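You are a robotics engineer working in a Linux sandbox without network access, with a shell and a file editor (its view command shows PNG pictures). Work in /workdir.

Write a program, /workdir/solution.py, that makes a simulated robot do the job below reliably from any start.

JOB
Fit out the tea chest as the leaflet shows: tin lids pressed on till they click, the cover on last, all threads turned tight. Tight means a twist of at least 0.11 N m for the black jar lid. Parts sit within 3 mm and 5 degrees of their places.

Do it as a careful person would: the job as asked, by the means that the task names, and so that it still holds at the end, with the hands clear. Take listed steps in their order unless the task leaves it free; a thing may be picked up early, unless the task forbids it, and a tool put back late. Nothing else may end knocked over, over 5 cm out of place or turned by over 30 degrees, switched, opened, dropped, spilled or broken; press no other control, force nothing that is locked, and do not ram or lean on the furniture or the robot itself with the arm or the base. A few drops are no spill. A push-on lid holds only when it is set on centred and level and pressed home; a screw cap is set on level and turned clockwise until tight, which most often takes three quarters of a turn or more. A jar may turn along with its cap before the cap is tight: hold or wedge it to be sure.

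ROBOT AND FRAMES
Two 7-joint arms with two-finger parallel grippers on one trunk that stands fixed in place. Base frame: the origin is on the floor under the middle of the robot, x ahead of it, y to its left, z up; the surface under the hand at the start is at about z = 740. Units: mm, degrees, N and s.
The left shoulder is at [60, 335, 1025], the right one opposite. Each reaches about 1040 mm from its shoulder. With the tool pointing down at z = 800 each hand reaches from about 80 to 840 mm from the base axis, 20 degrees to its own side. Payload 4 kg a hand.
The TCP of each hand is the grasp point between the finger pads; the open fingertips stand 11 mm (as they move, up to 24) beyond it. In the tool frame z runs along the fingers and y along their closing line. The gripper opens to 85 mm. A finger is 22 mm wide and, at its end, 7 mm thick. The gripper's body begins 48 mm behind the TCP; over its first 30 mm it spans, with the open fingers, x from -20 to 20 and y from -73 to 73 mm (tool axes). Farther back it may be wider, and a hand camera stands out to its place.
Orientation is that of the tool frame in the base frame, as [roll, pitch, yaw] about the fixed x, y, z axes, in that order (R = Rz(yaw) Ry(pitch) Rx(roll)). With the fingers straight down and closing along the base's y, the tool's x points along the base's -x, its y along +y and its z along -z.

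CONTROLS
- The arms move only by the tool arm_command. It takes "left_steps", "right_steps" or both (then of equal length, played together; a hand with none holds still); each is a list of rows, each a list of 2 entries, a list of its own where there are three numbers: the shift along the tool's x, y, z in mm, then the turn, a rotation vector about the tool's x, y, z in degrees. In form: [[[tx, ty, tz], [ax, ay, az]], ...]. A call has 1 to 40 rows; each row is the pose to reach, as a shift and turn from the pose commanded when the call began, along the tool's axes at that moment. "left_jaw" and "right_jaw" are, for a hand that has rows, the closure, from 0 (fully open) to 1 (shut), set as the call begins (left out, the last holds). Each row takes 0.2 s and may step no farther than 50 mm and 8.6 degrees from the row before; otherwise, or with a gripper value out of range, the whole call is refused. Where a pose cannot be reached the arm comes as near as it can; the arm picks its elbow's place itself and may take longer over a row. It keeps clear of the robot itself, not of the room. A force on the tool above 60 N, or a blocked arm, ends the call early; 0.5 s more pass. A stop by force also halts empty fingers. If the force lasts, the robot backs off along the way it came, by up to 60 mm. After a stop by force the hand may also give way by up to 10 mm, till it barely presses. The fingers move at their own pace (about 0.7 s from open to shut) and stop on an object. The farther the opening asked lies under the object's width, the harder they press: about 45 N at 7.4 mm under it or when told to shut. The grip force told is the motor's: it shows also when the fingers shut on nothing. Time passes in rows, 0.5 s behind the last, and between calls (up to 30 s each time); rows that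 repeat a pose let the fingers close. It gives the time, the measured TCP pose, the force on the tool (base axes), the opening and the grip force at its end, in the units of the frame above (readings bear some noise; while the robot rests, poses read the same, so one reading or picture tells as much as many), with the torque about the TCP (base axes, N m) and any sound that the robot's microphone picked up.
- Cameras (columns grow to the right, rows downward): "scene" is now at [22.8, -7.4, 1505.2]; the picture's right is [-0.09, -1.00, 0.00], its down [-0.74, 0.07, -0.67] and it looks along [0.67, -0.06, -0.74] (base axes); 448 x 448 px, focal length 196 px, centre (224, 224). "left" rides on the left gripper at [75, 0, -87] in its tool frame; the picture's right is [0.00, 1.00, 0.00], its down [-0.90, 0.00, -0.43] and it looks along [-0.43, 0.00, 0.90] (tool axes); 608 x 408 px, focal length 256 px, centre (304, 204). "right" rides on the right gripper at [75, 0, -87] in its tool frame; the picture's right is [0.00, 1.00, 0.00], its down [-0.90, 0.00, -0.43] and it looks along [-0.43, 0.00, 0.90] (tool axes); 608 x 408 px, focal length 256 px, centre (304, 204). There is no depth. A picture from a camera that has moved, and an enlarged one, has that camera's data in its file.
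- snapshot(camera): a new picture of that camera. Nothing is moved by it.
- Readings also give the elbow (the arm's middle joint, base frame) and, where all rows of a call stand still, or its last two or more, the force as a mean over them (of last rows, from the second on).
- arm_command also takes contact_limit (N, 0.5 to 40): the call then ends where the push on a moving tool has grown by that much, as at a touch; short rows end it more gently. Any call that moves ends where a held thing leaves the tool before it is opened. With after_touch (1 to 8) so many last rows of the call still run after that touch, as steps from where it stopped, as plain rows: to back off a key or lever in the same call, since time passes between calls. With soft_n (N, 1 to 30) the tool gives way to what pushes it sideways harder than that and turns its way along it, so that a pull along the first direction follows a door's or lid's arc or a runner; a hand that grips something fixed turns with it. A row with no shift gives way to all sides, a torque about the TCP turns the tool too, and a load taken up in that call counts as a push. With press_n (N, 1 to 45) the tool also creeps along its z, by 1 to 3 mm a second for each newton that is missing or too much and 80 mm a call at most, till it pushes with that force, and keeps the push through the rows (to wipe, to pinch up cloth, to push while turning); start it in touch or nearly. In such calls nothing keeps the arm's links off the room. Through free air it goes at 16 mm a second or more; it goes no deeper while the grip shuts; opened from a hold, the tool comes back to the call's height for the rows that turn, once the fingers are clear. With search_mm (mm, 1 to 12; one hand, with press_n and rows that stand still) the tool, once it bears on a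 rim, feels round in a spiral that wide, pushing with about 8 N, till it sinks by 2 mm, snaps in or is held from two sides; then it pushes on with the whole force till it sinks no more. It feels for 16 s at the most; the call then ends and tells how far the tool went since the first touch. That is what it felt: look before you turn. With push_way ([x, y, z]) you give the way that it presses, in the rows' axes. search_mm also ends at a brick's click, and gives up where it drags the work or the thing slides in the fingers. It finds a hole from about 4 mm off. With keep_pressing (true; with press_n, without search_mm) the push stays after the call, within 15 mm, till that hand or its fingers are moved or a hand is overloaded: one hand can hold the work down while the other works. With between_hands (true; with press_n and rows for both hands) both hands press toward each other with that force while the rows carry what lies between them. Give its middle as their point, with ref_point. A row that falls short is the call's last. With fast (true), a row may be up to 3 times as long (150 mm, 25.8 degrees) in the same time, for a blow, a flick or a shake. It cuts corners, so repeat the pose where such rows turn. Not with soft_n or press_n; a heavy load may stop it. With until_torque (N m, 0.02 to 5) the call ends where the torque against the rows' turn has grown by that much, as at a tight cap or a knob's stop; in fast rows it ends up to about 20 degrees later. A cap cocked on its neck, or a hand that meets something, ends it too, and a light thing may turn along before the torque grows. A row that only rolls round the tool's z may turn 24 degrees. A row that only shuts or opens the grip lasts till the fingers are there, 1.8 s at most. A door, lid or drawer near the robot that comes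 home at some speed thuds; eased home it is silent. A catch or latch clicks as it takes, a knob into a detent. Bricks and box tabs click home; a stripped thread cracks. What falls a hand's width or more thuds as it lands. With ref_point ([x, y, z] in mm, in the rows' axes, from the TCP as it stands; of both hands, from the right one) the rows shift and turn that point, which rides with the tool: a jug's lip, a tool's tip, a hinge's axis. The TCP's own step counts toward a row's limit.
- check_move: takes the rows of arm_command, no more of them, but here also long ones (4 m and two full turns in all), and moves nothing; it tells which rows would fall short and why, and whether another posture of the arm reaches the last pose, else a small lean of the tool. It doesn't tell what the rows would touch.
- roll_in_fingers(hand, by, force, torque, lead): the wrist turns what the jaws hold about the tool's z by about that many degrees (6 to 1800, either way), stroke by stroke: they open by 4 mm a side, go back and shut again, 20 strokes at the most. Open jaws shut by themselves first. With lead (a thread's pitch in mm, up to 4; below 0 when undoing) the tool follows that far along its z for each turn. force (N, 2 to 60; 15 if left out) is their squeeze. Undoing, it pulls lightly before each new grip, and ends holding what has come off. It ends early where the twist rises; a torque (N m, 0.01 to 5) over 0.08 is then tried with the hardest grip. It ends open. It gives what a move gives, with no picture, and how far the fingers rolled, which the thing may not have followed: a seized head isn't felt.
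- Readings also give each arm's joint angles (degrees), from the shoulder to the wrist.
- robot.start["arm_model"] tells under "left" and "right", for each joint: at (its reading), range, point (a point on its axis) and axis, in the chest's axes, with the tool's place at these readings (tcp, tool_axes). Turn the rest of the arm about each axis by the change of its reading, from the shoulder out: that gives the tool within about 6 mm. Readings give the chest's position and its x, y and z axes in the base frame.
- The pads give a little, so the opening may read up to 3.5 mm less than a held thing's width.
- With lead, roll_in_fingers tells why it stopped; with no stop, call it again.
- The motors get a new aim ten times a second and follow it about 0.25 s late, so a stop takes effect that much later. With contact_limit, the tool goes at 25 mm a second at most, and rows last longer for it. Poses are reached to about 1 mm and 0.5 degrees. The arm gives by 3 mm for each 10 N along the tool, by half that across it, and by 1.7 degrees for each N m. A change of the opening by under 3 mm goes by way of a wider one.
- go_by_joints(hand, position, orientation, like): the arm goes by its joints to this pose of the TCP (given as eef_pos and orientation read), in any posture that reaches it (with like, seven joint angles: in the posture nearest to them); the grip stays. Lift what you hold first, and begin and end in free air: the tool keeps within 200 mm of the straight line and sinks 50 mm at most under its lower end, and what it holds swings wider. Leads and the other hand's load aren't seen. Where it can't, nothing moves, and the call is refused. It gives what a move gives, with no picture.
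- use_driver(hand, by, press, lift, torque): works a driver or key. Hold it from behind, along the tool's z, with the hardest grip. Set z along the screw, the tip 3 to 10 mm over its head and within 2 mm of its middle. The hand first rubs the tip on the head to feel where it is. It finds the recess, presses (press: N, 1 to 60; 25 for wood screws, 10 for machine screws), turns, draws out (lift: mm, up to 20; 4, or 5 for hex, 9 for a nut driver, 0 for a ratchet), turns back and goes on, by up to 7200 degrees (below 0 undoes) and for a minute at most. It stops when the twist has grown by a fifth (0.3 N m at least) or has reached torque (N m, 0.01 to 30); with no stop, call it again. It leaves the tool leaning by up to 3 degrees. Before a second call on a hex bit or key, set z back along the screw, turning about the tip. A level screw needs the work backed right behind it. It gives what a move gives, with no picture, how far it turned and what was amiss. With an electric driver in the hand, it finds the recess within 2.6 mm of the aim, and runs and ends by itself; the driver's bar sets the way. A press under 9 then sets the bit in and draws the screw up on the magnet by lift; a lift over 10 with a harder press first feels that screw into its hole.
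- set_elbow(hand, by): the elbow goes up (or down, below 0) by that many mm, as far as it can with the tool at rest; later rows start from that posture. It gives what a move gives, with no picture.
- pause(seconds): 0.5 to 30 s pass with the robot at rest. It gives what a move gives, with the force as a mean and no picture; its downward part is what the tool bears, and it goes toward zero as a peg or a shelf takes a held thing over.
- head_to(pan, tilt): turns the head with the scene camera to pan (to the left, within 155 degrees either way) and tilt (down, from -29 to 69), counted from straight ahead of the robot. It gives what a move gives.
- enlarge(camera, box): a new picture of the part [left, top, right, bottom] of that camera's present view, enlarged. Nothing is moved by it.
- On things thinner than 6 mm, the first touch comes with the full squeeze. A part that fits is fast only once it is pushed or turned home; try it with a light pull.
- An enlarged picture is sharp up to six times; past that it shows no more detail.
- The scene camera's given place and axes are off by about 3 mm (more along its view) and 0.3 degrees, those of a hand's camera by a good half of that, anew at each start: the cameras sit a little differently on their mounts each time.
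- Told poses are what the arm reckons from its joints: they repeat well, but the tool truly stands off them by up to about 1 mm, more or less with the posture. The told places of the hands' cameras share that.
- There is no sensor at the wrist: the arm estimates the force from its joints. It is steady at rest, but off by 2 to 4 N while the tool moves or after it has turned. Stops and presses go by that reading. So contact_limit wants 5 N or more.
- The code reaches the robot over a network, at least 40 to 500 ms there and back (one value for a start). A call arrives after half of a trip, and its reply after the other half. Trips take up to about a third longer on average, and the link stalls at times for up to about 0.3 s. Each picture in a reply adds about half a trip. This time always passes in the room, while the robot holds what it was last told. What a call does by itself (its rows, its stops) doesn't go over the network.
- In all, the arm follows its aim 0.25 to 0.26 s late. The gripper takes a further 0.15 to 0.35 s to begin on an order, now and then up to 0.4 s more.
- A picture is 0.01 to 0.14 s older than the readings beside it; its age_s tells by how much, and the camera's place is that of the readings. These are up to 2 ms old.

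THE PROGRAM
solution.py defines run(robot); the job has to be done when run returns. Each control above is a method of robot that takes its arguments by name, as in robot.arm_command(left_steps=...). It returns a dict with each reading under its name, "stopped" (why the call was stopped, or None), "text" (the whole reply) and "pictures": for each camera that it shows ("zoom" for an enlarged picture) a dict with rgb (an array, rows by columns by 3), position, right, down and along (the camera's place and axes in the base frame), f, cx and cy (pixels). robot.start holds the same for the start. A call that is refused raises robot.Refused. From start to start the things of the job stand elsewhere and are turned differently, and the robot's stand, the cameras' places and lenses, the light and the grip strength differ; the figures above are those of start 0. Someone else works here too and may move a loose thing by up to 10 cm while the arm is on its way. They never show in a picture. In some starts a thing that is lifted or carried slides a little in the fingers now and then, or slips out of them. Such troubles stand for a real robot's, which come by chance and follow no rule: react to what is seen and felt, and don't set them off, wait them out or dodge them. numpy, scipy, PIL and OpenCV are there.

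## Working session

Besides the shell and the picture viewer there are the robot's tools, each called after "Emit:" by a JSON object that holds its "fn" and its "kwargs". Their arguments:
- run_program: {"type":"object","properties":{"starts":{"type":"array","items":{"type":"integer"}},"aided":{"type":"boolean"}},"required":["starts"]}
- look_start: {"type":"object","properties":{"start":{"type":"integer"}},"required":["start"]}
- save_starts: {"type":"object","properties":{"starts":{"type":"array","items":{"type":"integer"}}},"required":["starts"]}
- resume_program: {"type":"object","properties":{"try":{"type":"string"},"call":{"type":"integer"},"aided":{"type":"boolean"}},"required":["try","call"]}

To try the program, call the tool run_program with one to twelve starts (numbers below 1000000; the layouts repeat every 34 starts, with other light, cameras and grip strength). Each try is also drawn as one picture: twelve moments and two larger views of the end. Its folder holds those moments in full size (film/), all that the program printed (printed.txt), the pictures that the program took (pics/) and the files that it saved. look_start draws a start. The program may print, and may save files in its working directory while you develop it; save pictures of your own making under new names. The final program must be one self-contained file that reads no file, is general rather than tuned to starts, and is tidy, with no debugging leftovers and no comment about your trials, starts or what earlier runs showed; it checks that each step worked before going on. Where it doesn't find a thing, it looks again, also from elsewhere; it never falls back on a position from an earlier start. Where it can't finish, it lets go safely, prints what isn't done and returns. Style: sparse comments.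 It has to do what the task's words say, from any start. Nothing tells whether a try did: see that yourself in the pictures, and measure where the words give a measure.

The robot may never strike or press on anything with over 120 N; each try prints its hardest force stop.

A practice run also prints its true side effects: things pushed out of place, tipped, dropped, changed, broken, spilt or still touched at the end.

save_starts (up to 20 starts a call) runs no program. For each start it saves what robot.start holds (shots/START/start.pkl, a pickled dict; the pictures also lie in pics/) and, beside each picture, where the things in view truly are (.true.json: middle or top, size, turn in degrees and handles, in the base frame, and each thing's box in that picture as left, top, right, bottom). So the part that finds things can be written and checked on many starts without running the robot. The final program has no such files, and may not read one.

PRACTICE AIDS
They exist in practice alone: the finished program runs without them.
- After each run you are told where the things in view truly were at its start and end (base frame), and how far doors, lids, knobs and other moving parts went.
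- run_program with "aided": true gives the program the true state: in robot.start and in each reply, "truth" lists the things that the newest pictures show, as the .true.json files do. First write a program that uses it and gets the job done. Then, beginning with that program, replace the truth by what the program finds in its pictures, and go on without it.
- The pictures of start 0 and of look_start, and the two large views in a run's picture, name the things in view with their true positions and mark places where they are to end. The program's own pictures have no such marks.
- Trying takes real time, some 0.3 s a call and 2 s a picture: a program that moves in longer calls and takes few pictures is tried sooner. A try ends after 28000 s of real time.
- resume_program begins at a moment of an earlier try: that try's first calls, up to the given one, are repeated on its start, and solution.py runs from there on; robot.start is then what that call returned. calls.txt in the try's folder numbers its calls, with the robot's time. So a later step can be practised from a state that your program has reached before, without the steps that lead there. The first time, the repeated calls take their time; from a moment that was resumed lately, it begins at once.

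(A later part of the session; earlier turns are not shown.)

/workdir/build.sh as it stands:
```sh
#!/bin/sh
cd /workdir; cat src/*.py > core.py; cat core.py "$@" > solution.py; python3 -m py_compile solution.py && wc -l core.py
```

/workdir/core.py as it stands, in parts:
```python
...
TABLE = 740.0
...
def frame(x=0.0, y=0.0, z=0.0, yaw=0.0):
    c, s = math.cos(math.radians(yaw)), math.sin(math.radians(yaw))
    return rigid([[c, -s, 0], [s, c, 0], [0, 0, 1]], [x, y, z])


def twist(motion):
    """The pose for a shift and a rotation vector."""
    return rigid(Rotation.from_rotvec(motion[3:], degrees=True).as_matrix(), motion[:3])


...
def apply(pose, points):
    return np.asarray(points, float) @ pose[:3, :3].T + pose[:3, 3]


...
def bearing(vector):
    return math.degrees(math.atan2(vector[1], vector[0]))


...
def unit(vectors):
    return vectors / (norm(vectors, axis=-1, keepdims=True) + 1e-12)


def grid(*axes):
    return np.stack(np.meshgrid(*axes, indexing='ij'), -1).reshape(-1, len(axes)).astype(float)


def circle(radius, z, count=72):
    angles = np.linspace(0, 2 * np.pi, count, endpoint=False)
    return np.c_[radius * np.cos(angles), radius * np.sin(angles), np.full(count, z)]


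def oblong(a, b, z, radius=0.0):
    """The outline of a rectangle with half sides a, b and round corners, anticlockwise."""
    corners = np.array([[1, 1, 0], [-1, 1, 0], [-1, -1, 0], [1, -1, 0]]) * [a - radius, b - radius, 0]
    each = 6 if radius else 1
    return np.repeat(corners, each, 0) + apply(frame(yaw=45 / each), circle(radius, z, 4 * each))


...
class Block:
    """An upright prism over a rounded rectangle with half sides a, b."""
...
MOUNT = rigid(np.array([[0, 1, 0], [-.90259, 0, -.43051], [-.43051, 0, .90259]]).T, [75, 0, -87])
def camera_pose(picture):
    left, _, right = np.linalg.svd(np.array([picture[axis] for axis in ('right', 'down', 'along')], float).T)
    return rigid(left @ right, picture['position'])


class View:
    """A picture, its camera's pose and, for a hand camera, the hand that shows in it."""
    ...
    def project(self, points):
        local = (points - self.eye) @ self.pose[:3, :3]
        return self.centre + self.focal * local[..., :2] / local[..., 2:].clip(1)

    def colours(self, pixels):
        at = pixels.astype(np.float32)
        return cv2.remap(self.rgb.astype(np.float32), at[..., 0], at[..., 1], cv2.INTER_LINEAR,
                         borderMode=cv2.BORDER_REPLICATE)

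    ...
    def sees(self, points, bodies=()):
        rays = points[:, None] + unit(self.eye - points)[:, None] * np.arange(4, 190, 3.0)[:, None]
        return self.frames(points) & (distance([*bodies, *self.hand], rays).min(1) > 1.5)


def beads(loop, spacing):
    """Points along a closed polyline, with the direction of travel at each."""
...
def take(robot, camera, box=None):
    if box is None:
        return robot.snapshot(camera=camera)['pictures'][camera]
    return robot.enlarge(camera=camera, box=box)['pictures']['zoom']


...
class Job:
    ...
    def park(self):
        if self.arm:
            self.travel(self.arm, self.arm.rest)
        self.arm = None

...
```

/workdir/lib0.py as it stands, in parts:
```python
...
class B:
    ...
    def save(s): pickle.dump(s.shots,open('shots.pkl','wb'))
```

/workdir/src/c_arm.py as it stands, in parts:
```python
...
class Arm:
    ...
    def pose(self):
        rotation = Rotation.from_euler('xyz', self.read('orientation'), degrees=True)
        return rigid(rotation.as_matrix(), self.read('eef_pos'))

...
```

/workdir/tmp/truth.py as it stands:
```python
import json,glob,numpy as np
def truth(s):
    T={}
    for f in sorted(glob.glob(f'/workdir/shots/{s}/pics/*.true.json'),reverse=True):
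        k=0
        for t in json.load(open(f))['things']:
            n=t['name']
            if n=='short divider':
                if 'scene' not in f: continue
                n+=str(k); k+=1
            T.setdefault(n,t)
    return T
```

```bash
cd /workdir && ls runs/003_start1/pics runs/003_start1; tail -22 runs/003_start1/solution.py; python3 - <<'E'
import pickle
for s in range(20):
    p=pickle.load(open(f'shots/{s}/start.pkl','rb'))['pictures']
    print(s,[(k[0],round(v['f']),v['rgb'].shape[:2]) for k,v in p.items()],end='; ')
E
```

```text
runs/003_start1:
calls.txt
film
film.png
pics
printed.txt
solution.py

runs/003_start1/pics:
000_left.json
000_left.png
000_right.json
000_right.png
000_scene.json
000_scene.png
002_scene.json
002_scene.png
003_zoom.json
003_zoom.png
    def go(s,h,p,R,jaw=None,step=45,hold=0,**kw):
        rows=s.rows(h,p,R,step); rows+=[rows[-1]]*hold
        a={h+'_steps':rows}
        if jaw is not None: a[h+'_jaw']=jaw
        s.last=s.r.arm_command(**a,**kw)
        return s.last
def proj(c,P):
    d=np.array(P,float)-np.array(c['position'])
    z=d@np.array(c['along'])
    return np.stack([c['cx']+c['f']*(d@np.array(c['right']))/z,c['cy']+c['f']*(d@np.array(c['down']))/z],-1)
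import time
def run(robot):
    b=B(robot)
    t=time.time()
    r=b.go('right',[400,-600,1050],DOWN)
    print(r['text'],r['pictures'].keys(),time.time()-t)
    r=robot.snapshot(camera='scene')
    print(r['text'],time.time()-t)
    c=r['pictures']['scene']
    u,v=proj(c,[880,-160,850])
    r=robot.enlarge(camera='scene',box=[int(u-60),int(v-60),int(u+60),int(v+60)])
    print(r['text'],time.time()-t)
0 [('s', 196, (448, 448)), ('r', 256, (408, 608)), ('l', 256, (408, 608))]; 1 [('s', 214, (448, 448)), ('r', 256, (408, 608)), ('l', 256, (408, 608))]; 2 [('s', 174, (448, 448)), ('r', 256, (408, 608)), ('l', 256, (408, 608))]; 3 [('s', 215, (448, 448)), ('r', 256, (408, 608)), ('l', 256, (408, 608))]; 4 [('s', 173, (448, 448)), ('r', 256, (408, 608)), ('l', 256, (408, 608))]; 5 [('s', 214, (448, 448)), ('r', 256, (408, 608)), ('l', 256, (408, 608))]; 6 [('s', 218, (448, 448)), ('r', 256, (408, 608)), ('l', 256, (408, 608))]; 7 [('s', 231, (448, 448)), ('r', 256, (408, 608)), ('l', 256, (408, 608))]; 8 [('s', 222, (448, 448)), ('r', 256, (408, 608)), ('l', 256, (408, 608))]; 9 [('s', 214, (448, 448)), ('r', 256, (408, 608)), ('l', 256, (408, 608))]; 10 [('s', 190, (448, 448)), ('r', 256, (408, 608)), ('l', 256, (408, 608))]; 11 [('s', 185, (448, 448)), ('r', 256, (408, 608)), ('l', 256, (408, 608))]; 12 [('s', 209, (448, 448)), ('r', 256, (408, 608)), ('l', 256, (408, 608))]; 13 [('s', 182, (448, 448)), ('r', 256, (408, 608)), ('l', 256, (408, 608))]; 14 [('s', 172, (448, 448)), ('r', 256, (408, 608)), ('l', 256, (408, 608))]; 15 [('s', 217, (448, 448)), ('r', 256, (408, 608)), ('l', 256, (408, 608))]; 16 [('s', 214, (448, 448)), ('r', 256, (408, 608)), ('l', 256, (408, 608))]; 17 [('s', 176, (448, 448)), ('r', 256, (408, 608)), ('l', 256, (408, 608))]; 18 [('s', 196, (448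, 448)), ('r', 256, (408, 608)), ('l', 256, (408, 608))]; 19 [('s', 211, (448, 448)), ('r', 256, (408, 608)), ('l', 256, (408, 608))]; 
```

Emit:
{"fn": "save_starts", "kwargs": {"starts": [34,35,36,37,38,39,40,41,42,43,44,45,46,47,48,49,50,51,52,53]}}

```text
shots/34: start.pkl, pics/000_scene.true.json, pics/000_right.true.json, pics/000_left.true.json
shots/35: start.pkl, pics/000_scene.true.json, pics/000_right.true.json, pics/000_left.true.json
shots/36: start.pkl, pics/000_scene.true.json, pics/000_right.true.json, pics/000_left.true.json
shots/37: start.pkl, pics/000_scene.true.json, pics/000_right.true.json, pics/000_left.true.json
shots/38: start.pkl, pics/000_scene.true.json, pics/000_right.true.json, pics/000_left.true.json
shots/39: start.pkl, pics/000_scene.true.json, pics/000_right.true.json, pics/000_left.true.json
shots/40: start.pkl, pics/000_scene.true.json, pics/000_right.true.json, pics/000_left.true.json
shots/41: start.pkl, pics/000_scene.true.json, pics/000_right.true.json, pics/000_left.true.json
shots/42: start.pkl, pics/000_scene.true.json, pics/000_right.true.json, pics/000_left.true.json
shots/43: start.pkl, pics/000_scene.true.json, pics/000_right.true.json, pics/000_left.true.json
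shots/44: start.pkl, pics/000_scene.true.json, pics/000_right.true.json, pics/000_left.true.json
shots/45: start.pkl, pics/000_scene.true.json, pics/000_right.true.json, pics/000_left.true.json
shots/46: start.pkl, pics/000_scene.true.json, pics/000_right.true.json, pics/000_left.true.json
shots/47: start.pkl, pics/000_scene.true.json, pics/000_right.true.json, pics/000_left.true.json
shots/48: start.pkl, pics/000_scene.true.json, pics/000_right.true.json, pics/000_left.true.json
shots/49: start.pkl, pics/000_scene.true.json, pics/000_right.true.json, pics/000_left.true.json
shots/50: start.pkl, pics/000_scene.true.json, pics/000_right.true.json, pics/000_left.true.json
shots/51: start.pkl, pics/000_scene.true.json, pics/000_right.true.json, pics/000_left.true.json
shots/52: start.pkl, pics/000_scene.true.json, pics/000_right.true.json, pics/000_left.true.json
shots/53: start.pkl, pics/000_scene.true.json, pics/000_right.true.json, pics/000_left.true.json
```

```bash
cd /workdir && cat > src/e_survey.py <<'E'
# ---------------------------------------------------------------- the survey

def leaflet_body(foot):
    return foot @ twist([0, 0, 0, 0, 30, 0]), (Block(30, 212, 0, 300, x=28),)


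def panorama(robot):
    """The table as the head sees it, pieced together from enlarged pictures."""
    whole = View(take(robot, 'scene'))
    size = len(whole.rgb)
    pixels = whole.project(grid((300, 1120), (-760, 760), (TABLE, TABLE + 70))).clip(0, size)
    side = int(np.ptp(pixels[:, 0]) / 3)
    rows = min(3, math.ceil(np.ptp(pixels[:, 1]) / side))
    left, top = int(pixels[:, 0].min()), int(min(pixels[:, 1].min(), size - rows * side))
    tiles = [[take(robot, 'scene', [x, y, x + side, y + side]) for x in range(left, left + 3 * side, side)]
             for y in range(top, top + rows * side, side)]
    return View(dict(tiles[0][0], rgb=np.vstack([np.hstack([tile['rgb'] for tile in row]) for row in tiles])))


E
cat > tmp/probe.py <<'E'
def _probe(self):
    for self.arm in self.arms: self.park()
    v=panorama(self.robot)
    _pk.dump(dict(rgb=v.rgb,position=v.eye,right=v.pose[:3,0],down=v.pose[:3,1],along=v.pose[:3,2],f=v.focal,cx=v.centre[0]+.5,cy=v.centre[1]+.5),open('pano.pkl','wb'))
Job.run=_probe
E
./build.sh dev.py tmp/probe.py
```

```text
890 core.py
```

Emit:
{"fn": "run_program", "kwargs": {"starts": [2,3,6,7,9,11,14,19], "aided": true}}

```text
start 2: the program ran to its end; ended at 9 s after 6 calls; force stops 0; side effects: none; picture: runs/009_start2/film.png
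truly, at the start (base frame, mm): tea chest middle [717.0, 47.0, 764.0], turned -90.0 degrees; long divider middle [791.0, 282.0, 767.0], turned -118.0 degrees; short divider middle [754.0, 302.0, 767.0], turned -118.0 degrees; short divider middle [717.0, 321.0, 767.0], turned -118.0 degrees; green tea tin middle [852.0, 54.0, 770.0], turned 31.0 degrees; red tea tin middle [535.0, 48.0, 770.0], turned 4.0 degrees; blue tea tin middle [513.0, -65.0, 770.0], turned -44.0 degrees; yellow tea tin middle [649.0, -128.0, 770.0], turned -37.0 degrees; honey jar middle [797.0, -233.0, 770.0], turned 157.0 degrees; drip cup middle [622.0, 429.0, 765.0], turned -118.0 degrees; strainer basket middle [741.0, 522.0, 762.0], turned 73.0 degrees; chest cover middle [953.0, 263.0, 774.0], turned 99.0 degrees; green tin lid middle [625.0, -388.0, 747.0], turned 78.0 degrees; red tin lid middle [484.0, -454.0, 747.0], turned 158.0 degrees; blue tin lid middle [725.0, -110.0, 747.0], turned 1.0 degrees; yellow tin lid middle [522.0, -160.0, 747.0], turned -106.0 degrees
truly, at the end (base frame, mm): tea chest middle [717.0, 47.0, 764.0], turned -90.0 degrees; long divider middle [791.0, 282.0, 767.0], turned -118.0 degrees; short divider middle [754.0, 302.0, 767.0], turned -118.0 degrees; short divider middle [717.0, 321.0, 767.0], turned -118.0 degrees; green tea tin middle [852.0, 54.0, 770.0], turned 31.0 degrees; red tea tin middle [535.0, 48.0, 770.0], turned 4.0 degrees; blue tea tin middle [513.0, -65.0, 770.0], turned -44.0 degrees; yellow tea tin middle [649.0, -128.0, 770.0], turned -37.0 degrees; honey jar middle [797.0, -233.0, 770.0], turned 157.0 degrees; drip cup middle [622.0, 429.0, 765.0], turned -118.0 degrees; strainer basket middle [741.0, 522.0, 762.0],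 turned 73.0 degrees; chest cover middle [953.0, 263.0, 774.0], turned 99.0 degrees; green tin lid middle [625.0, -388.0, 747.0], turned 78.0 degrees; red tin lid middle [484.0, -454.0, 747.0], turned 158.0 degrees; blue tin lid middle [725.0, -110.0, 747.0], turned 1.0 degrees; yellow tin lid middle [522.0, -160.0, 747.0], turned -106.0 degrees

start 3: the program ran to its end; ended at 9 s after 9 calls; force stops 0; side effects: none; picture: runs/009_start3/film.png
truly, at the start (base frame, mm): tea chest middle [696.0, 61.0, 764.0], turned -93.0 degrees; long divider middle [727.0, 276.0, 767.0], turned -102.0 degrees; short divider middle [686.0, 285.0, 767.0], turned -102.0 degrees; short divider middle [645.0, 294.0, 767.0], turned -102.0 degrees; green tea tin middle [834.0, 21.0, 770.0], turned 46.0 degrees; red tea tin middle [559.0, 42.0, 770.0], turned -12.0 degrees; blue tea tin middle [852.0, -100.0, 770.0], turned -54.0 degrees; yellow tea tin middle [631.0, -166.0, 770.0], turned -127.0 degrees; honey jar middle [525.0, -133.0, 770.0], turned 10.0 degrees; drip cup middle [623.0, 495.0, 765.0], turned 83.0 degrees; strainer basket middle [731.0, 430.0, 762.0], turned -125.0 degrees; chest cover middle [910.0, 382.0, 774.0], turned 143.0 degrees; green tin lid middle [527.0, -238.0, 747.0], turned 55.0 degrees; red tin lid middle [731.0, -401.0, 747.0], turned -131.0 degrees; blue tin lid middle [530.0, -339.0, 747.0], turned 94.0 degrees; black jar lid middle [749.0, -95.0, 747.0], turned -39.0 degrees
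truly, at the end (base frame, mm): tea chest middle [696.0, 61.0, 764.0], turned -93.0 degrees; long divider middle [727.0, 276.0, 767.0], turned -102.0 degrees; short divider middle [686.0, 285.0, 767.0], turned -102.0 degrees; short divider middle [645.0, 294.0, 767.0], turned -102.0 degrees; green tea tin middle [834.0, 21.0, 770.0], turned 46.0 degrees; red tea tin middle [559.0, 42.0, 770.0], turned -12.0 degrees; blue tea tin middle [852.0, -100.0, 770.0], turned -54.0 degrees; yellow tea tin middle [631.0, -166.0, 770.0], turned -127.0 degrees; honey jar middle [525.0, -133.0, 770.0], turned 10.0 degrees; drip cup middle [623.0, 495.0, 765.0], turned 83.0 degrees; strainer basket middle [731.0, 430.0, 762.0], turned -125.0 degrees; chest cover middle [910.0, 382.0, 774.0], turned 143.0 degrees; green tin lid middle [527.0, -238.0, 747.0], turned 55.0 degrees; red tin lid middle [731.0, -401.0, 747.0], turned -131.0 degrees; blue tin lid middle [530.0, -339.0, 747.0], turned 94.0 degrees; yellow tin lid middle [746.0, -502.0, 747.0], turned 69.0 degrees

start 6: the program ran to its end; ended at 9 s after 9 calls; force stops 0; side effects: none; picture: runs/009_start6/film.png
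truly, at the start (base frame, mm): tea chest middle [593.0, -12.0, 764.0], turned -15.0 degrees; long divider middle [612.0, 219.0, 767.0], turned -52.0 degrees; short divider middle [578.0, 193.0, 767.0], turned -52.0 degrees; short divider middle [545.0, 167.0, 767.0], turned -52.0 degrees; green tea tin middle [480.0, -354.0, 770.0], turned 135.0 degrees; red tea tin middle [631.0, -214.0, 770.0], turned 127.0 degrees; blue tea tin middle [706.0, -306.0, 770.0], turned 81.0 degrees; yellow tea tin middle [460.0, -155.0, 770.0], turned -19.0 degrees; honey jar middle [689.0, -433.0, 770.0], turned 5.0 degrees; drip cup middle [624.0, 437.0, 765.0], turned 51.0 degrees; strainer basket middle [825.0, 302.0, 762.0], turned 103.0 degrees; chest cover middle [869.0, 123.0, 774.0], turned 59.0 degrees; green tin lid middle [595.0, -521.0, 747.0], turned -100.0 degrees; red tin lid middle [369.0, -364.0, 747.0], turned -61.0 degrees; blue tin lid middle [750.0, -214.0, 747.0], turned 10.0 degrees; yellow tin lid middle [820.0, -536.0, 747.0], turned -5.0 degrees
truly, at the end (base frame, mm): tea chest middle [593.0, -12.0, 764.0], turned -15.0 degrees; long divider middle [612.0, 219.0, 767.0], turned -52.0 degrees; short divider middle [578.0, 193.0, 767.0], turned -52.0 degrees; short divider middle [545.0, 167.0, 767.0], turned -52.0 degrees; green tea tin middle [480.0, -354.0, 770.0], turned 135.0 degrees; red tea tin middle [631.0, -214.0, 770.0], turned 127.0 degrees; blue tea tin middle [706.0, -306.0, 770.0], turned 81.0 degrees; yellow tea tin middle [460.0, -155.0, 770.0], turned -19.0 degrees; honey jar middle [689.0, -433.0, 770.0], turned 5.0 degrees; drip cup middle [624.0, 437.0, 765.0], turned 51.0 degrees; strainer basket middle [825.0, 302.0, 762.0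], turned 103.0 degrees; chest cover middle [869.0, 123.0, 774.0], turned 59.0 degrees; green tin lid middle [595.0, -521.0, 747.0], turned -100.0 degrees; red tin lid middle [369.0, -364.0, 747.0], turned -61.0 degrees; blue tin lid middle [750.0, -214.0, 747.0], turned 10.0 degrees; yellow tin lid middle [820.0, -536.0, 747.0], turned -5.0 degrees

start 7: the program ran to its end; ended at 10 s after 9 calls; force stops 0; side effects: none; picture: runs/009_start7/film.png
truly, at the start (base frame, mm): tea chest middle [652.0, -54.0, 764.0], turned 179.0 degrees; long divider middle [616.0, 301.0, 767.0], turned -76.0 degrees; short divider middle [575.0, 291.0, 767.0], turned -76.0 degrees; short divider middle [534.0, 280.0, 767.0], turned -76.0 degrees; green tea tin middle [558.0, -213.0, 770.0], turned 83.0 degrees; red tea tin middle [504.0, -349.0, 770.0], turned -162.0 degrees; blue tea tin middle [662.0, -419.0, 770.0], turned 140.0 degrees; yellow tea tin middle [690.0, -206.0, 770.0], turned -179.0 degrees; honey jar middle [630.0, -299.0, 770.0], turned 37.0 degrees; drip cup middle [487.0, 149.0, 765.0], turned 15.0 degrees; strainer basket middle [732.0, 377.0, 762.0], turned 42.0 degrees; chest cover middle [796.0, 224.0, 774.0], turned 17.0 degrees; green tin lid middle [502.0, 21.0, 747.0], turned 98.0 degrees; red tin lid middle [582.0, -403.0, 747.0], turned 89.0 degrees; blue tin lid middle [468.0, -263.0, 747.0], turned 49.0 degrees; yellow tin lid middle [472.0, -522.0, 747.0], turned 52.0 degrees
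truly, at the end (base frame, mm): tea chest middle [652.0, -54.0, 764.0], turned 179.0 degrees; long divider middle [616.0, 301.0, 767.0], turned -76.0 degrees; short divider middle [575.0, 291.0, 767.0], turned -76.0 degrees; short divider middle [534.0, 280.0, 767.0], turned -76.0 degrees; green tea tin middle [558.0, -213.0, 770.0], turned 83.0 degrees; red tea tin middle [504.0, -349.0, 770.0], turned -162.0 degrees; blue tea tin middle [662.0, -419.0, 770.0], turned 140.0 degrees; yellow tea tin middle [690.0, -206.0, 770.0], turned -179.0 degrees; honey jar middle [630.0, -299.0, 770.0], turned 37.0 degrees; drip cup middle [487.0, 149.0, 765.0], turned 15.0 degrees; strainer basket middle [732.0, 377.0, 762.0], turned 42.0 degrees; chest cover middle [796.0, 224.0, 774.0], turned 17.0 degrees; green tin lid middle [502.0, 21.0, 747.0], turned 98.0 degrees; red tin lid middle [582.0, -403.0, 747.0], turned 89.0 degrees; blue tin lid middle [468.0, -263.0, 747.0], turned 49.0 degrees; yellow tin lid middle [472.0, -522.0, 747.0], turned 52.0 degrees

start 9: the program ran to its end; ended at 9 s after 9 calls; force stops 0; side effects: none; picture: runs/009_start9/film.png
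truly, at the start (base frame, mm): tea chest middle [658.0, 16.0, 764.0], turned -88.0 degrees; long divider middle [644.0, 253.0, 767.0], turned -73.0 degrees; short divider middle [604.0, 241.0, 767.0], turned -73.0 degrees; short divider middle [564.0, 229.0, 767.0], turned -73.0 degrees; green tea tin middle [776.0, -212.0, 770.0], turned -90.0 degrees; red tea tin middle [786.0, -340.0, 770.0], turned 10.0 degrees; blue tea tin middle [514.0, -354.0, 770.0], turned -147.0 degrees; yellow tea tin middle [541.0, -100.0, 770.0], turned -3.0 degrees; honey jar middle [806.0, 16.0, 770.0], turned -152.0 degrees; drip cup middle [579.0, 450.0, 765.0], turned 3.0 degrees; strainer basket middle [871.0, 364.0, 762.0], turned -167.0 degrees; chest cover middle [931.0, 150.0, 774.0], turned -87.0 degrees; green tin lid middle [649.0, -337.0, 747.0], turned -150.0 degrees; red tin lid middle [608.0, -458.0, 747.0], turned -164.0 degrees; blue tin lid middle [487.0, -223.0, 747.0], turned 179.0 degrees; yellow tin lid middle [711.0, -458.0, 747.0], turned 70.0 degrees
truly, at the end (base frame, mm): tea chest middle [658.0, 16.0, 764.0], turned -88.0 degrees; long divider middle [644.0, 253.0, 767.0], turned -73.0 degrees; short divider middle [604.0, 241.0, 767.0], turned -73.0 degrees; short divider middle [564.0, 229.0, 767.0], turned -73.0 degrees; green tea tin middle [776.0, -212.0, 770.0], turned -90.0 degrees; red tea tin middle [786.0, -340.0, 770.0], turned 10.0 degrees; blue tea tin middle [514.0, -354.0, 770.0], turned -147.0 degrees; yellow tea tin middle [541.0, -100.0, 770.0], turned -3.0 degrees; honey jar middle [806.0, 16.0, 770.0], turned -152.0 degrees; drip cup middle [579.0, 450.0, 765.0], turned 3.0 degrees; strainer basket middle [871.0, 364.0, 762.0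], turned -167.0 degrees; chest cover middle [931.0, 150.0, 774.0], turned -87.0 degrees; green tin lid middle [649.0, -337.0, 747.0], turned -150.0 degrees; red tin lid middle [608.0, -458.0, 747.0], turned -164.0 degrees; blue tin lid middle [487.0, -223.0, 747.0], turned 179.0 degrees; yellow tin lid middle [711.0, -458.0, 747.0], turned 70.0 degrees

start 11: the program ran to its end; ended at 9 s after 9 calls; force stops 0; side effects: none; picture: runs/009_start11/film.png
truly, at the start (base frame, mm): tea chest middle [651.0, 6.0, 764.0], turned 18.0 degrees; long divider middle [579.0, 208.0, 767.0], turned -110.0 degrees; short divider middle [540.0, 222.0, 767.0], turned -110.0 degrees; short divider middle [500.0, 237.0, 767.0], turned -110.0 degrees; green tea tin middle [485.0, -38.0, 770.0], turned 78.0 degrees; red tea tin middle [586.0, -314.0, 770.0], turned -172.0 degrees; blue tea tin middle [430.0, -562.0, 770.0], turned -14.0 degrees; yellow tea tin middle [674.0, -154.0, 770.0], turned 98.0 degrees; honey jar middle [537.0, -207.0, 770.0], turned 85.0 degrees; drip cup middle [454.0, 357.0, 765.0], turned -66.0 degrees; strainer basket middle [749.0, 437.0, 762.0], turned -7.0 degrees; chest cover middle [820.0, 242.0, 774.0], turned -36.0 degrees; green tin lid middle [496.0, -443.0, 747.0], turned 101.0 degrees; red tin lid middle [385.0, -356.0, 747.0], turned 60.0 degrees; blue tin lid middle [739.0, -374.0, 747.0], turned 145.0 degrees; yellow tin lid middle [639.0, -433.0, 747.0], turned 2.0 degrees
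truly, at the end (base frame, mm): tea chest middle [651.0, 6.0, 764.0], turned 18.0 degrees; long divider middle [579.0, 208.0, 767.0], turned -110.0 degrees; short divider middle [540.0, 222.0, 767.0], turned -110.0 degrees; short divider middle [500.0, 237.0, 767.0], turned -110.0 degrees; green tea tin middle [485.0, -38.0, 770.0], turned 78.0 degrees; red tea tin middle [586.0, -314.0, 770.0], turned -172.0 degrees; blue tea tin middle [430.0, -562.0, 770.0], turned -14.0 degrees; yellow tea tin middle [674.0, -154.0, 770.0], turned 98.0 degrees; honey jar middle [537.0, -207.0, 770.0], turned 85.0 degrees; drip cup middle [454.0, 357.0, 765.0], turned -66.0 degrees; strainer basket middle [749.0, 437.0, 762.0], turned -7.0 degrees; chest cover middle [820.0, 242.0, 774.0], turned -36.0 degrees; green tin lid middle [496.0, -443.0, 747.0], turned 101.0 degrees; red tin lid middle [385.0, -356.0, 747.0], turned 60.0 degrees; blue tin lid middle [739.0, -374.0, 747.0], turned 145.0 degrees; yellow tin lid middle [639.0, -433.0, 747.0], turned 2.0 degrees

start 14: the program ran to its end; ended at 9 s after 9 calls; force stops 0; side effects: none; picture: runs/009_start14/film.png
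truly, at the start (base frame, mm): tea chest middle [572.0, 86.0, 764.0], turned -18.0 degrees; long divider middle [694.0, 328.0, 767.0], turned -94.0 degrees; short divider middle [652.0, 331.0, 767.0], turned -94.0 degrees; short divider middle [610.0, 334.0, 767.0], turned -94.0 degrees; green tea tin middle [753.0, 57.0, 770.0], turned 115.0 degrees; red tea tin middle [782.0, -283.0, 770.0], turned -20.0 degrees; blue tea tin middle [488.0, -269.0, 770.0], turned -119.0 degrees; yellow tea tin middle [677.0, -259.0, 770.0], turned -68.0 degrees; honey jar middle [671.0, -63.0, 770.0], turned 106.0 degrees; drip cup middle [534.0, 379.0, 765.0], turned 141.0 degrees; strainer basket middle [637.0, 550.0, 762.0], turned -20.0 degrees; chest cover middle [855.0, 228.0, 774.0], turned -18.0 degrees; green tin lid middle [420.0, -372.0, 747.0], turned 83.0 degrees; red tin lid middle [588.0, -354.0, 747.0], turned -132.0 degrees; blue tin lid middle [544.0, -106.0, 747.0], turned 47.0 degrees; yellow tin lid middle [568.0, -474.0, 747.0], turned 108.0 degrees
truly, at the end (base frame, mm): tea chest middle [572.0, 86.0, 764.0], turned -18.0 degrees; long divider middle [694.0, 328.0, 767.0], turned -94.0 degrees; short divider middle [652.0, 331.0, 767.0], turned -94.0 degrees; short divider middle [610.0, 334.0, 767.0], turned -94.0 degrees; green tea tin middle [753.0, 57.0, 770.0], turned 115.0 degrees; red tea tin middle [782.0, -283.0, 770.0], turned -20.0 degrees; blue tea tin middle [488.0, -269.0, 770.0], turned -119.0 degrees; yellow tea tin middle [677.0, -259.0, 770.0], turned -68.0 degrees; honey jar middle [671.0, -63.0, 770.0], turned 106.0 degrees; drip cup middle [534.0, 379.0, 765.0], turned 141.0 degrees; strainer basket middle [637.0, 550.0, 762.0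], turned -20.0 degrees; chest cover middle [855.0, 228.0, 774.0], turned -18.0 degrees; green tin lid middle [420.0, -372.0, 747.0], turned 83.0 degrees; red tin lid middle [588.0, -354.0, 747.0], turned -132.0 degrees; blue tin lid middle [544.0, -106.0, 747.0], turned 47.0 degrees; yellow tin lid middle [568.0, -474.0, 747.0], turned 108.0 degrees

start 19: the program ran to its end; ended at 10 s after 9 calls; force stops 0; side effects: none; picture: runs/009_start19/film.png
truly, at the start (base frame, mm): tea chest middle [651.0, -13.0, 764.0], turned -88.0 degrees; long divider middle [678.0, 285.0, 767.0], turned -90.0 degrees; short divider middle [636.0, 284.0, 767.0], turned -90.0 degrees; short divider middle [594.0, 284.0, 767.0], turned -90.0 degrees; green tea tin middle [648.0, -219.0, 770.0], turned -169.0 degrees; red tea tin middle [511.0, 60.0, 770.0], turned 177.0 degrees; blue tea tin middle [386.0, -195.0, 770.0], turned -131.0 degrees; yellow tea tin middle [615.0, -312.0, 770.0], turned -96.0 degrees; honey jar middle [787.0, -45.0, 770.0], turned -41.0 degrees; drip cup middle [905.0, 406.0, 765.0], turned 65.0 degrees; strainer basket middle [495.0, 444.0, 762.0], turned 81.0 degrees; chest cover middle [845.0, 149.0, 774.0], turned -2.0 degrees; green tin lid middle [645.0, -578.0, 747.0], turned 111.0 degrees; blue tin lid middle [419.0, -332.0, 747.0], turned -74.0 degrees; yellow tin lid middle [726.0, -367.0, 747.0], turned 65.0 degrees; black jar lid middle [556.0, -229.0, 747.0], turned 71.0 degrees
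truly, at the end (base frame, mm): tea chest middle [651.0, -13.0, 764.0], turned -88.0 degrees; long divider middle [678.0, 285.0, 767.0], turned -90.0 degrees; short divider middle [636.0, 284.0, 767.0], turned -90.0 degrees; short divider middle [594.0, 284.0, 767.0], turned -90.0 degrees; green tea tin middle [648.0, -219.0, 770.0], turned -169.0 degrees; red tea tin middle [511.0, 60.0, 770.0], turned 177.0 degrees; blue tea tin middle [386.0, -195.0, 770.0], turned -131.0 degrees; yellow tea tin middle [615.0, -312.0, 770.0], turned -96.0 degrees; honey jar middle [787.0, -45.0, 770.0], turned -41.0 degrees; drip cup middle [905.0, 406.0, 765.0], turned 65.0 degrees; strainer basket middle [495.0, 444.0, 762.0], turned 81.0 degrees; chest cover middle [845.0, 149.0, 774.0], turned -2.0 degrees; green tin lid middle [645.0, -578.0, 747.0], turned 111.0 degrees; red tin lid middle [756.0, -458.0, 747.0], turned -79.0 degrees; blue tin lid middle [419.0, -332.0, 747.0], turned -74.0 degrees; yellow tin lid middle [726.0, -367.0, 747.0], turned 65.0 degrees
```

```bash
cd /workdir && python3 - <<'E'
import pickle,glob,numpy as np,cv2
from PIL import Image
ims=[]
for s in (2,3,6,7,9,11,14,19):
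    p=pickle.load(open(f'runs/009_start{s}/pano.pkl','rb')); print(s,p['rgb'].shape,round(p['f']),end='; ')
    ims.append(p['rgb'][:420,200:1144])
Image.fromarray(np.vstack([np.hstack(ims[i:i+2]) for i in range(0,8,2)])).save('tmp/m.png')
E
cat runs/009_*/log.txt | grep '#' | cut -c1-110
```

```text
2 (448, 1344, 3) 632; 3 (896, 1344, 3) 646; 6 (896, 1344, 3) 668; 7 (896, 1344, 3) 727; 9 (896, 1344, 3) 643; 11 (896, 1344, 3) 649; 14 (896, 1344, 3) 621; 19 (896, 1344, 3) 642;   #1 t4.1 l  17  [329.9, 479.9, 1089.7] F [1.5, -1.9, -1.3] w 85.0 0.0 q [-6, 98, 0, 81, 131]
  #2 t7.0 r  11  [330.2, -480.7, 1090.4] F [-1.6, 0.8, -0.5] w 85.0 0.1 q [57, 99, 2, 81, -130]
  #1 t3.8 l  16  [329.9, 480.1, 1089.3] F [-1.4, 1.4, 0.7] w 85.0 0.1 q [0, 98, 0, 81, 131]
  #2 t7.7 r  16  [329.8, -479.6, 1090.4] F [-0.3, -1.6, 1.3] w 85.0 0.1 q [-30, 97, 0, 81, 131]
  #1 t3.9 l  16  [329.8, 479.8, 1090.3] F [2.2, -1.2, 0.5] w 85.1 0.0 q [-12, 98, 0, 81, 131]
  #2 t7.8 r  16  [329.5, -480.2, 1090.4] F [-0.4, -3.3, -3.3] w 85.1 0.0 q [-50, 97, 0, 81, 131]
  #1 t3.9 l  16  [329.6, 480.1, 1090.6] F [-3.0, -2.6, -0.7] w 85.1 0.1 q [-7, 98, 0, 81, 131]
  #2 t7.8 r  16  [329.9, -480.1, 1089.8] F [-0.5, -0.5, -3.1] w 85.1 0.0 q [-1, 98, 0, 81, 131]
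  #1 t3.8 l  16  [329.6, 480.3, 1089.9] F [-0.1, -2.6, -0.5] w 85.2 0.0 q [-7, 98, 0, 81, 131]
  #2 t7.7 r  16  [329.8, -479.7, 1089.7] F [-0.5, -0.4, -3.0] w 85.2 0.0 q [-51, 97, 1, 81, 130]
  #1 t3.9 l  16  [329.6, 480.7, 1089.9] F [-0.9, 0.2, 0.9] w 85.3 0.1 q [-13, 98, 0, 81, 131]
  #2 t7.8 r  16  [329.6, -479.7, 1089.8] F [0.5, -0.8, -1.7] w 85.3 0.1 q [-75, 97, 4, 81, 126]
  #1 t3.9 l  16  [329.2, 479.6, 1090.2] F [-1.4, -1.4, -4.0] w 85.2 0.0 q [-19, 98, 0, 81, 131]
  #2 t7.9 r  16  [329.4, -479.9, 1090.5] F [-1.2, 1.2, -0.2] w 85.2 0.1 q [-45, 97, 0, 81, 131]
  #1 t3.9 l  16  [329.7, 480.0, 1090.1] F [-1.4, -3.1, -1.1] w 85.2 0.0 q [-11, 98, 0, 81, 131]
  #2 t7.7 r  16  [330.5, -479.7, 1090.1] F [1.8, 1.0, 3.0] w 85.2 0.0 q [-54, 97, 1, 81, 130]
```

View /workdir/tmp/m.png

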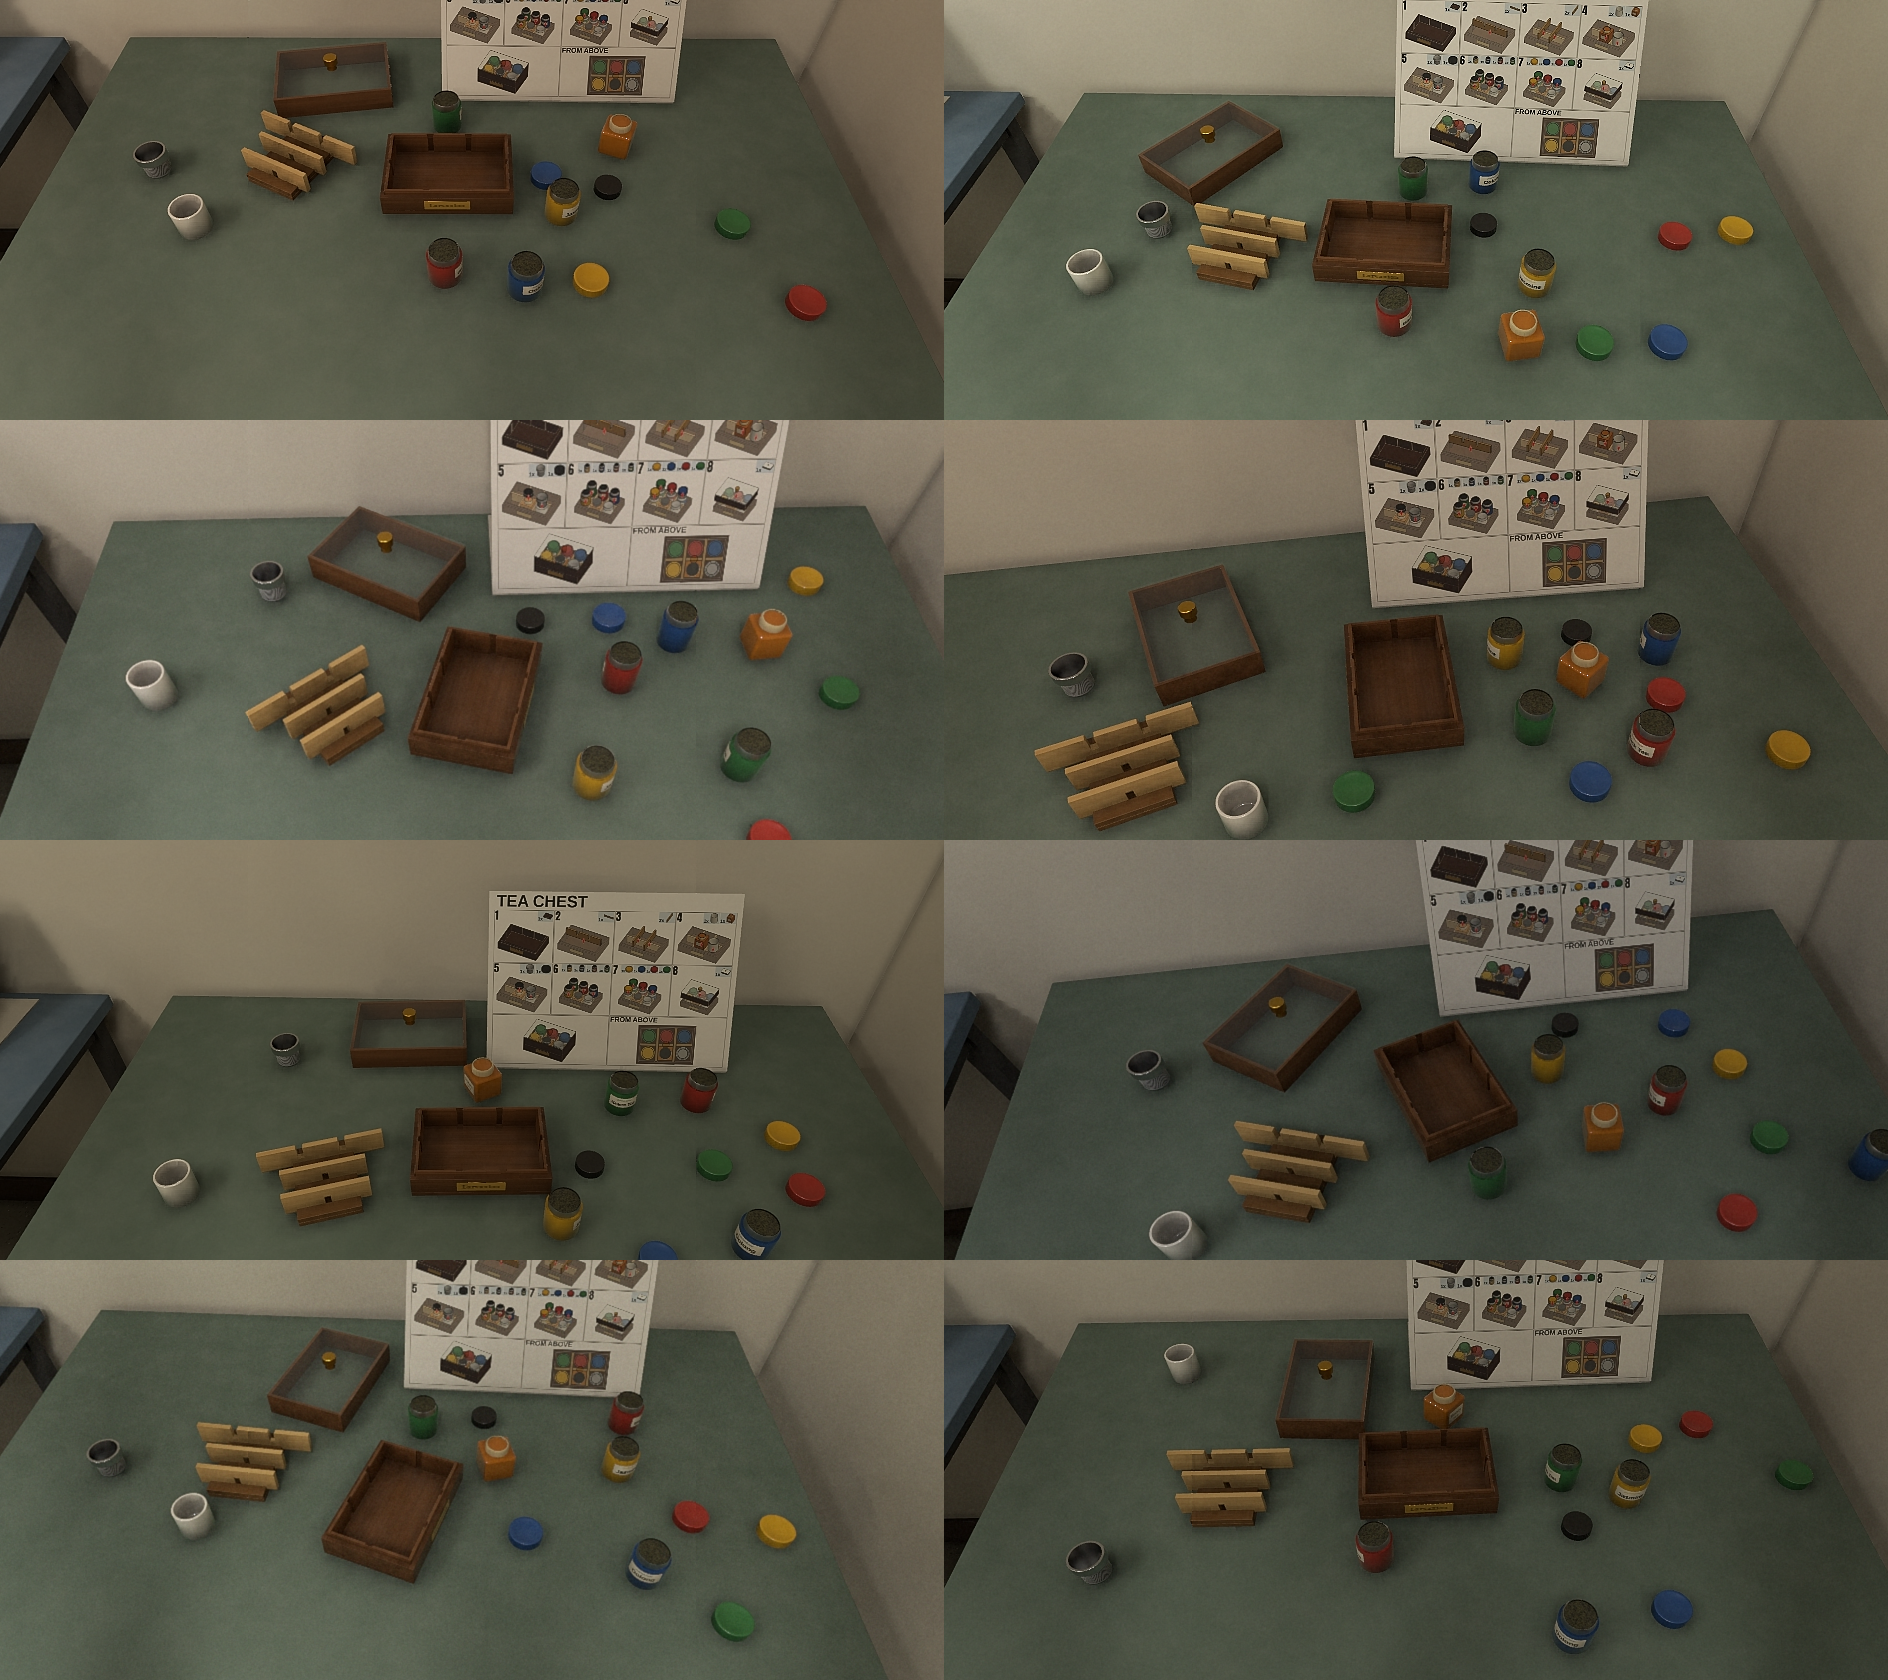

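```bash
cd /workdir && cat > tmp/col.py <<'E'
import sys,pickle; sys.path.insert(0,'/workdir'); sys.path.insert(0,'/workdir/tmp')
from core import *
from truth import truth
from collections import defaultdict
def views():
    for s in (2,3,6,7,9,11,14,19): yield 'pano',s,View(pickle.load(open(f'runs/009_start{s}/pano.pkl','rb')))
    for s in [*range(20),*range(34,54)]:
        st=pickle.load(open(f'shots/{s}/start.pkl','rb'))
        for h in('left','right'):
            p=st['pictures'][h]; yield 'hand',s,View(p,None,camera_pose(p)@inv(MOUNT),85)
def arc(r,z,a=60): return np.array([[r*math.cos(t),r*math.sin(t),z] for t in np.radians(np.linspace(-a,a,9))])
D=defaultdict(list)
for kind,s,v in views():
    T=truth(s)
    g=grid(range(300,850,15),range(-520,520,15),[740]); g=g[v.sees(g)]
    tab=np.median(v.colours(v.project(g)[None])[0],0)
    bodies={n:(frame(*t['centre'][:2],t['foot_top_z'][0],t['yaw']),(Block(t['size'][0]/2,t['size'][1]/2,0,t['size'][2]),)) for n,t in T.items()}
    def add(c,P,n=None):
        P=P[v.sees(P,[b for k,b in bodies.items() if k!=n])]
        if len(P): D[c,kind].append(np.log((v.colours(v.project(P)[None])[0]/tab+.12)/1.12))
    add('table',g)
    for n,t in T.items():
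        F=frame(*t['centre'][:2],t['foot_top_z'][0],bearing(v.eye[:2]-t['centre'][:2])); O=bodies[n][0]
        if 'tea tin' in n: add(n.split()[0]+' tin',apply(F,np.r_[arc(25,8),arc(25,17),arc(25,46)]),n); add('tea',apply(F,np.r_[circle(15,60,8),circle(6,60,4)]),n); add('shadow',apply(F,arc(32,0,90)),n)
        if 'tea tin' in n:
            P=apply(O@frame(yaw=-90),np.r_[arc(25,25,50),arc(25,39,50)]); add('label',P[(unit(P-O[:3,3])[:,:2]@F[:2,0])>.3],n)
        if 'lid' in n: add(n.split()[0]+' lid',apply(F,np.r_[circle(16,14.5,8),circle(7,14.5,4),arc(22,7)[::2]]),n)
        if n=='honey jar': add('honey',apply(F,np.r_[circle(7,58,4),arc(24,42),arc(24,8)]),n); add('jarneck',apply(F,arc(17,59)),n)
        if n=='drip cup': add('cup',apply(F,np.r_[circle(15,50,8),arc(25,42),arc(25,15)]),n)
        if 'strainer' in n: add('steel',apply(F,np.r_[arc(24,40),arc(20,15)]),n); add('steel in',apply(F,circle(12,45,8)),n)
        if n=='tea chest': add('wood',apply(O,grid(range(-90,91,30),range(-60,61,30),[5,40])),n)
        if n=='chest cover': add('coverwood',apply(O,beads(oblong(98,67,20),20)[0]),n); add('brass',apply(O,circle(5,66,4)),n); add('glass',apply(O,circle(35,25,8)),n)
        if 'divider' in n: add('pale',apply(O,grid([-50,-45,-20,-12,12,20,45,50],[0],[25,35])),n)
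M=np.array([[1/3,1/3,1/3],[1,-1,0],[0,-1,1]])
D={k:np.concatenate(v)@M.T for k,v in D.items()}; pickle.dump(D,open('tmp/col.pkl','wb'))
for c in sorted({k[0] for k in D}):
    print(f'{c:11}',*[f'{np.median(D[c,k],0).round(2)} {D[c,k].std(0).round(2)} |' for k in('pano','hand') if (c,k) in D])
E
python3 tmp/col.py
```

```text
black lid   [-0.84  0.09 -0.04] [0.26 0.05 0.05] | [-0.77  0.09 -0.01] [0.25 0.06 0.06] |
blue lid    [-0.18 -0.25  0.53] [0.19 0.08 0.1 ] | [-0.17 -0.24  0.51] [0.26 0.11 0.14] |
blue tin    [-0.5  -0.18  0.32] [0.26 0.13 0.17] | [-0.49 -0.12  0.25] [0.33 0.14 0.17] |
brass       [-0.21  0.38 -0.91] [0.43 0.09 0.3 ] | [-0.15  0.33 -0.64] [0.49 0.13 0.41] |
coverwood   [-0.4   0.28 -0.08] [0.26 0.11 0.17] | [-0.66  0.19 -0.04] [0.38 0.14 0.19] |
cup         [0.2  0.1  0.05] [0.27 0.04 0.03] | [-0.01  0.08  0.02] [0.45 0.04 0.04] |
glass       [-0.05  0.03  0.02] [0.29 0.13 0.34] | [-0.13  0.04  0.02] [0.43 0.09 0.22] |
green lid   [-0.28 -0.39 -0.36] [0.21 0.09 0.09] | [-0.19 -0.39 -0.34] [0.24 0.1  0.09] |
green tin   [-0.55 -0.32 -0.28] [0.24 0.15 0.14] | [-0.5  -0.25 -0.22] [0.32 0.17 0.14] |
honey       [-0.32  0.54 -0.68] [0.25 0.14 0.28] | [-0.33  0.47 -0.52] [0.36 0.19 0.37] |
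jarneck     [ 0.31  0.24 -0.16] [0.24 0.12 0.22] | [ 0.27  0.2  -0.14] [0.52 0.08 0.11] |
label       [0.24 0.12 0.02] [0.37 0.13 0.18] | [0.18 0.1  0.  ] [0.37 0.11 0.12] |
pale        [ 0.1   0.3  -0.31] [0.21 0.02 0.05] | [ 0.29  0.27 -0.28] [0.32 0.04 0.08] |
red lid     [-0.28  0.99 -0.07] [0.18 0.19 0.05] | [-0.25  0.93 -0.06] [0.26 0.2  0.06] |
red tin     [-0.53  0.59 -0.07] [0.27 0.32 0.06] | [-0.48  0.47 -0.06] [0.32 0.29 0.07] |
shadow      [-0.18 -0.01  0.01] [0.09 0.02 0.02] | [-0.15 -0.02  0.01] [0.21 0.03 0.03] |
steel       [-0.24  0.07  0.04] [0.26 0.04 0.05] | [-0.21  0.05  0.04] [0.4  0.04 0.06] |
steel in    [-0.66  0.1   0.08] [0.27 0.03 0.04] | [-0.41  0.08  0.09] [0.39 0.03 0.05] |
table       [ 0.02 -0.01  0.01] [0.15 0.05 0.04] | [ 0.05 -0.02  0.01] [0.29 0.06 0.05] |
tea         [-0.51  0.13 -0.14] [0.15 0.04 0.07] | [-0.5   0.11 -0.14] [0.21 0.03 0.08] |
wood        [-0.64  0.45 -0.32] [0.26 0.06 0.13] | [-0.56  0.42 -0.27] [0.34 0.11 0.15] |
yellow lid  [-0.01  0.36 -1.02] [0.2  0.07 0.28] | [ 0.07  0.33 -0.99] [0.26 0.07 0.32] |
yellow tin  [-0.27  0.26 -0.59] [0.23 0.1  0.36] | [-0.28  0.22 -0.48] [0.31 0.09 0.36] |
```

```bash
cd /workdir && cat > tmp/col2.py <<'E'
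import pickle,numpy as np,cv2
D=pickle.load(open('tmp/col.pkl','rb'))
M=np.array([[1/3,1/3,1/3],[1,-1,0],[0,-1,1]])
col={'yellow':(255,255,0),'honey':(255,128,0),'wood':(140,70,30),'coverwood':(255,0,255),'pale':(255,220,170),'red':(255,0,0),'green':(0,255,0),'blue':(60,100,255),'tea':(0,255,255),'brass':(120,160,0),'cup':(255,255,255),'table':(0,110,0),'black':(130,130,130)}
im=np.zeros((600,1500,3),np.uint8); rng=np.random.default_rng(0); pts=[]
for (c,k),v in D.items():
    c=c.split()[0]
    if c not in col: continue
    x=np.exp(v@np.linalg.inv(M).T)*1.12-.12; x=x[rng.permutation(len(x))[:400]]
    L=x.mean(1); a=x[:,0]-x[:,1]; b=x[:,2]-x[:,1]
    for l,p,q in zip(L,a,b):
        pts.append(((int(200+p/l*200),int(200-q/l*200)),col[c]))
        hue=np.degrees(np.arctan2(-q,p))
        if 0<hue<90: pts.append(((int(620+hue*4.5),int(590-l*250)),col[c])); pts.append(((int(1060+hue*4.5),int(590-np.hypot(p,q)/l*330)),col[c]))
for i in rng.permutation(len(pts)): cv2.circle(im,pts[i][0],1,pts[i][1],-1)
cv2.imwrite('tmp/m.png',im[...,::-1])
E
python3 tmp/col2.py
```

```text
(no output)
```

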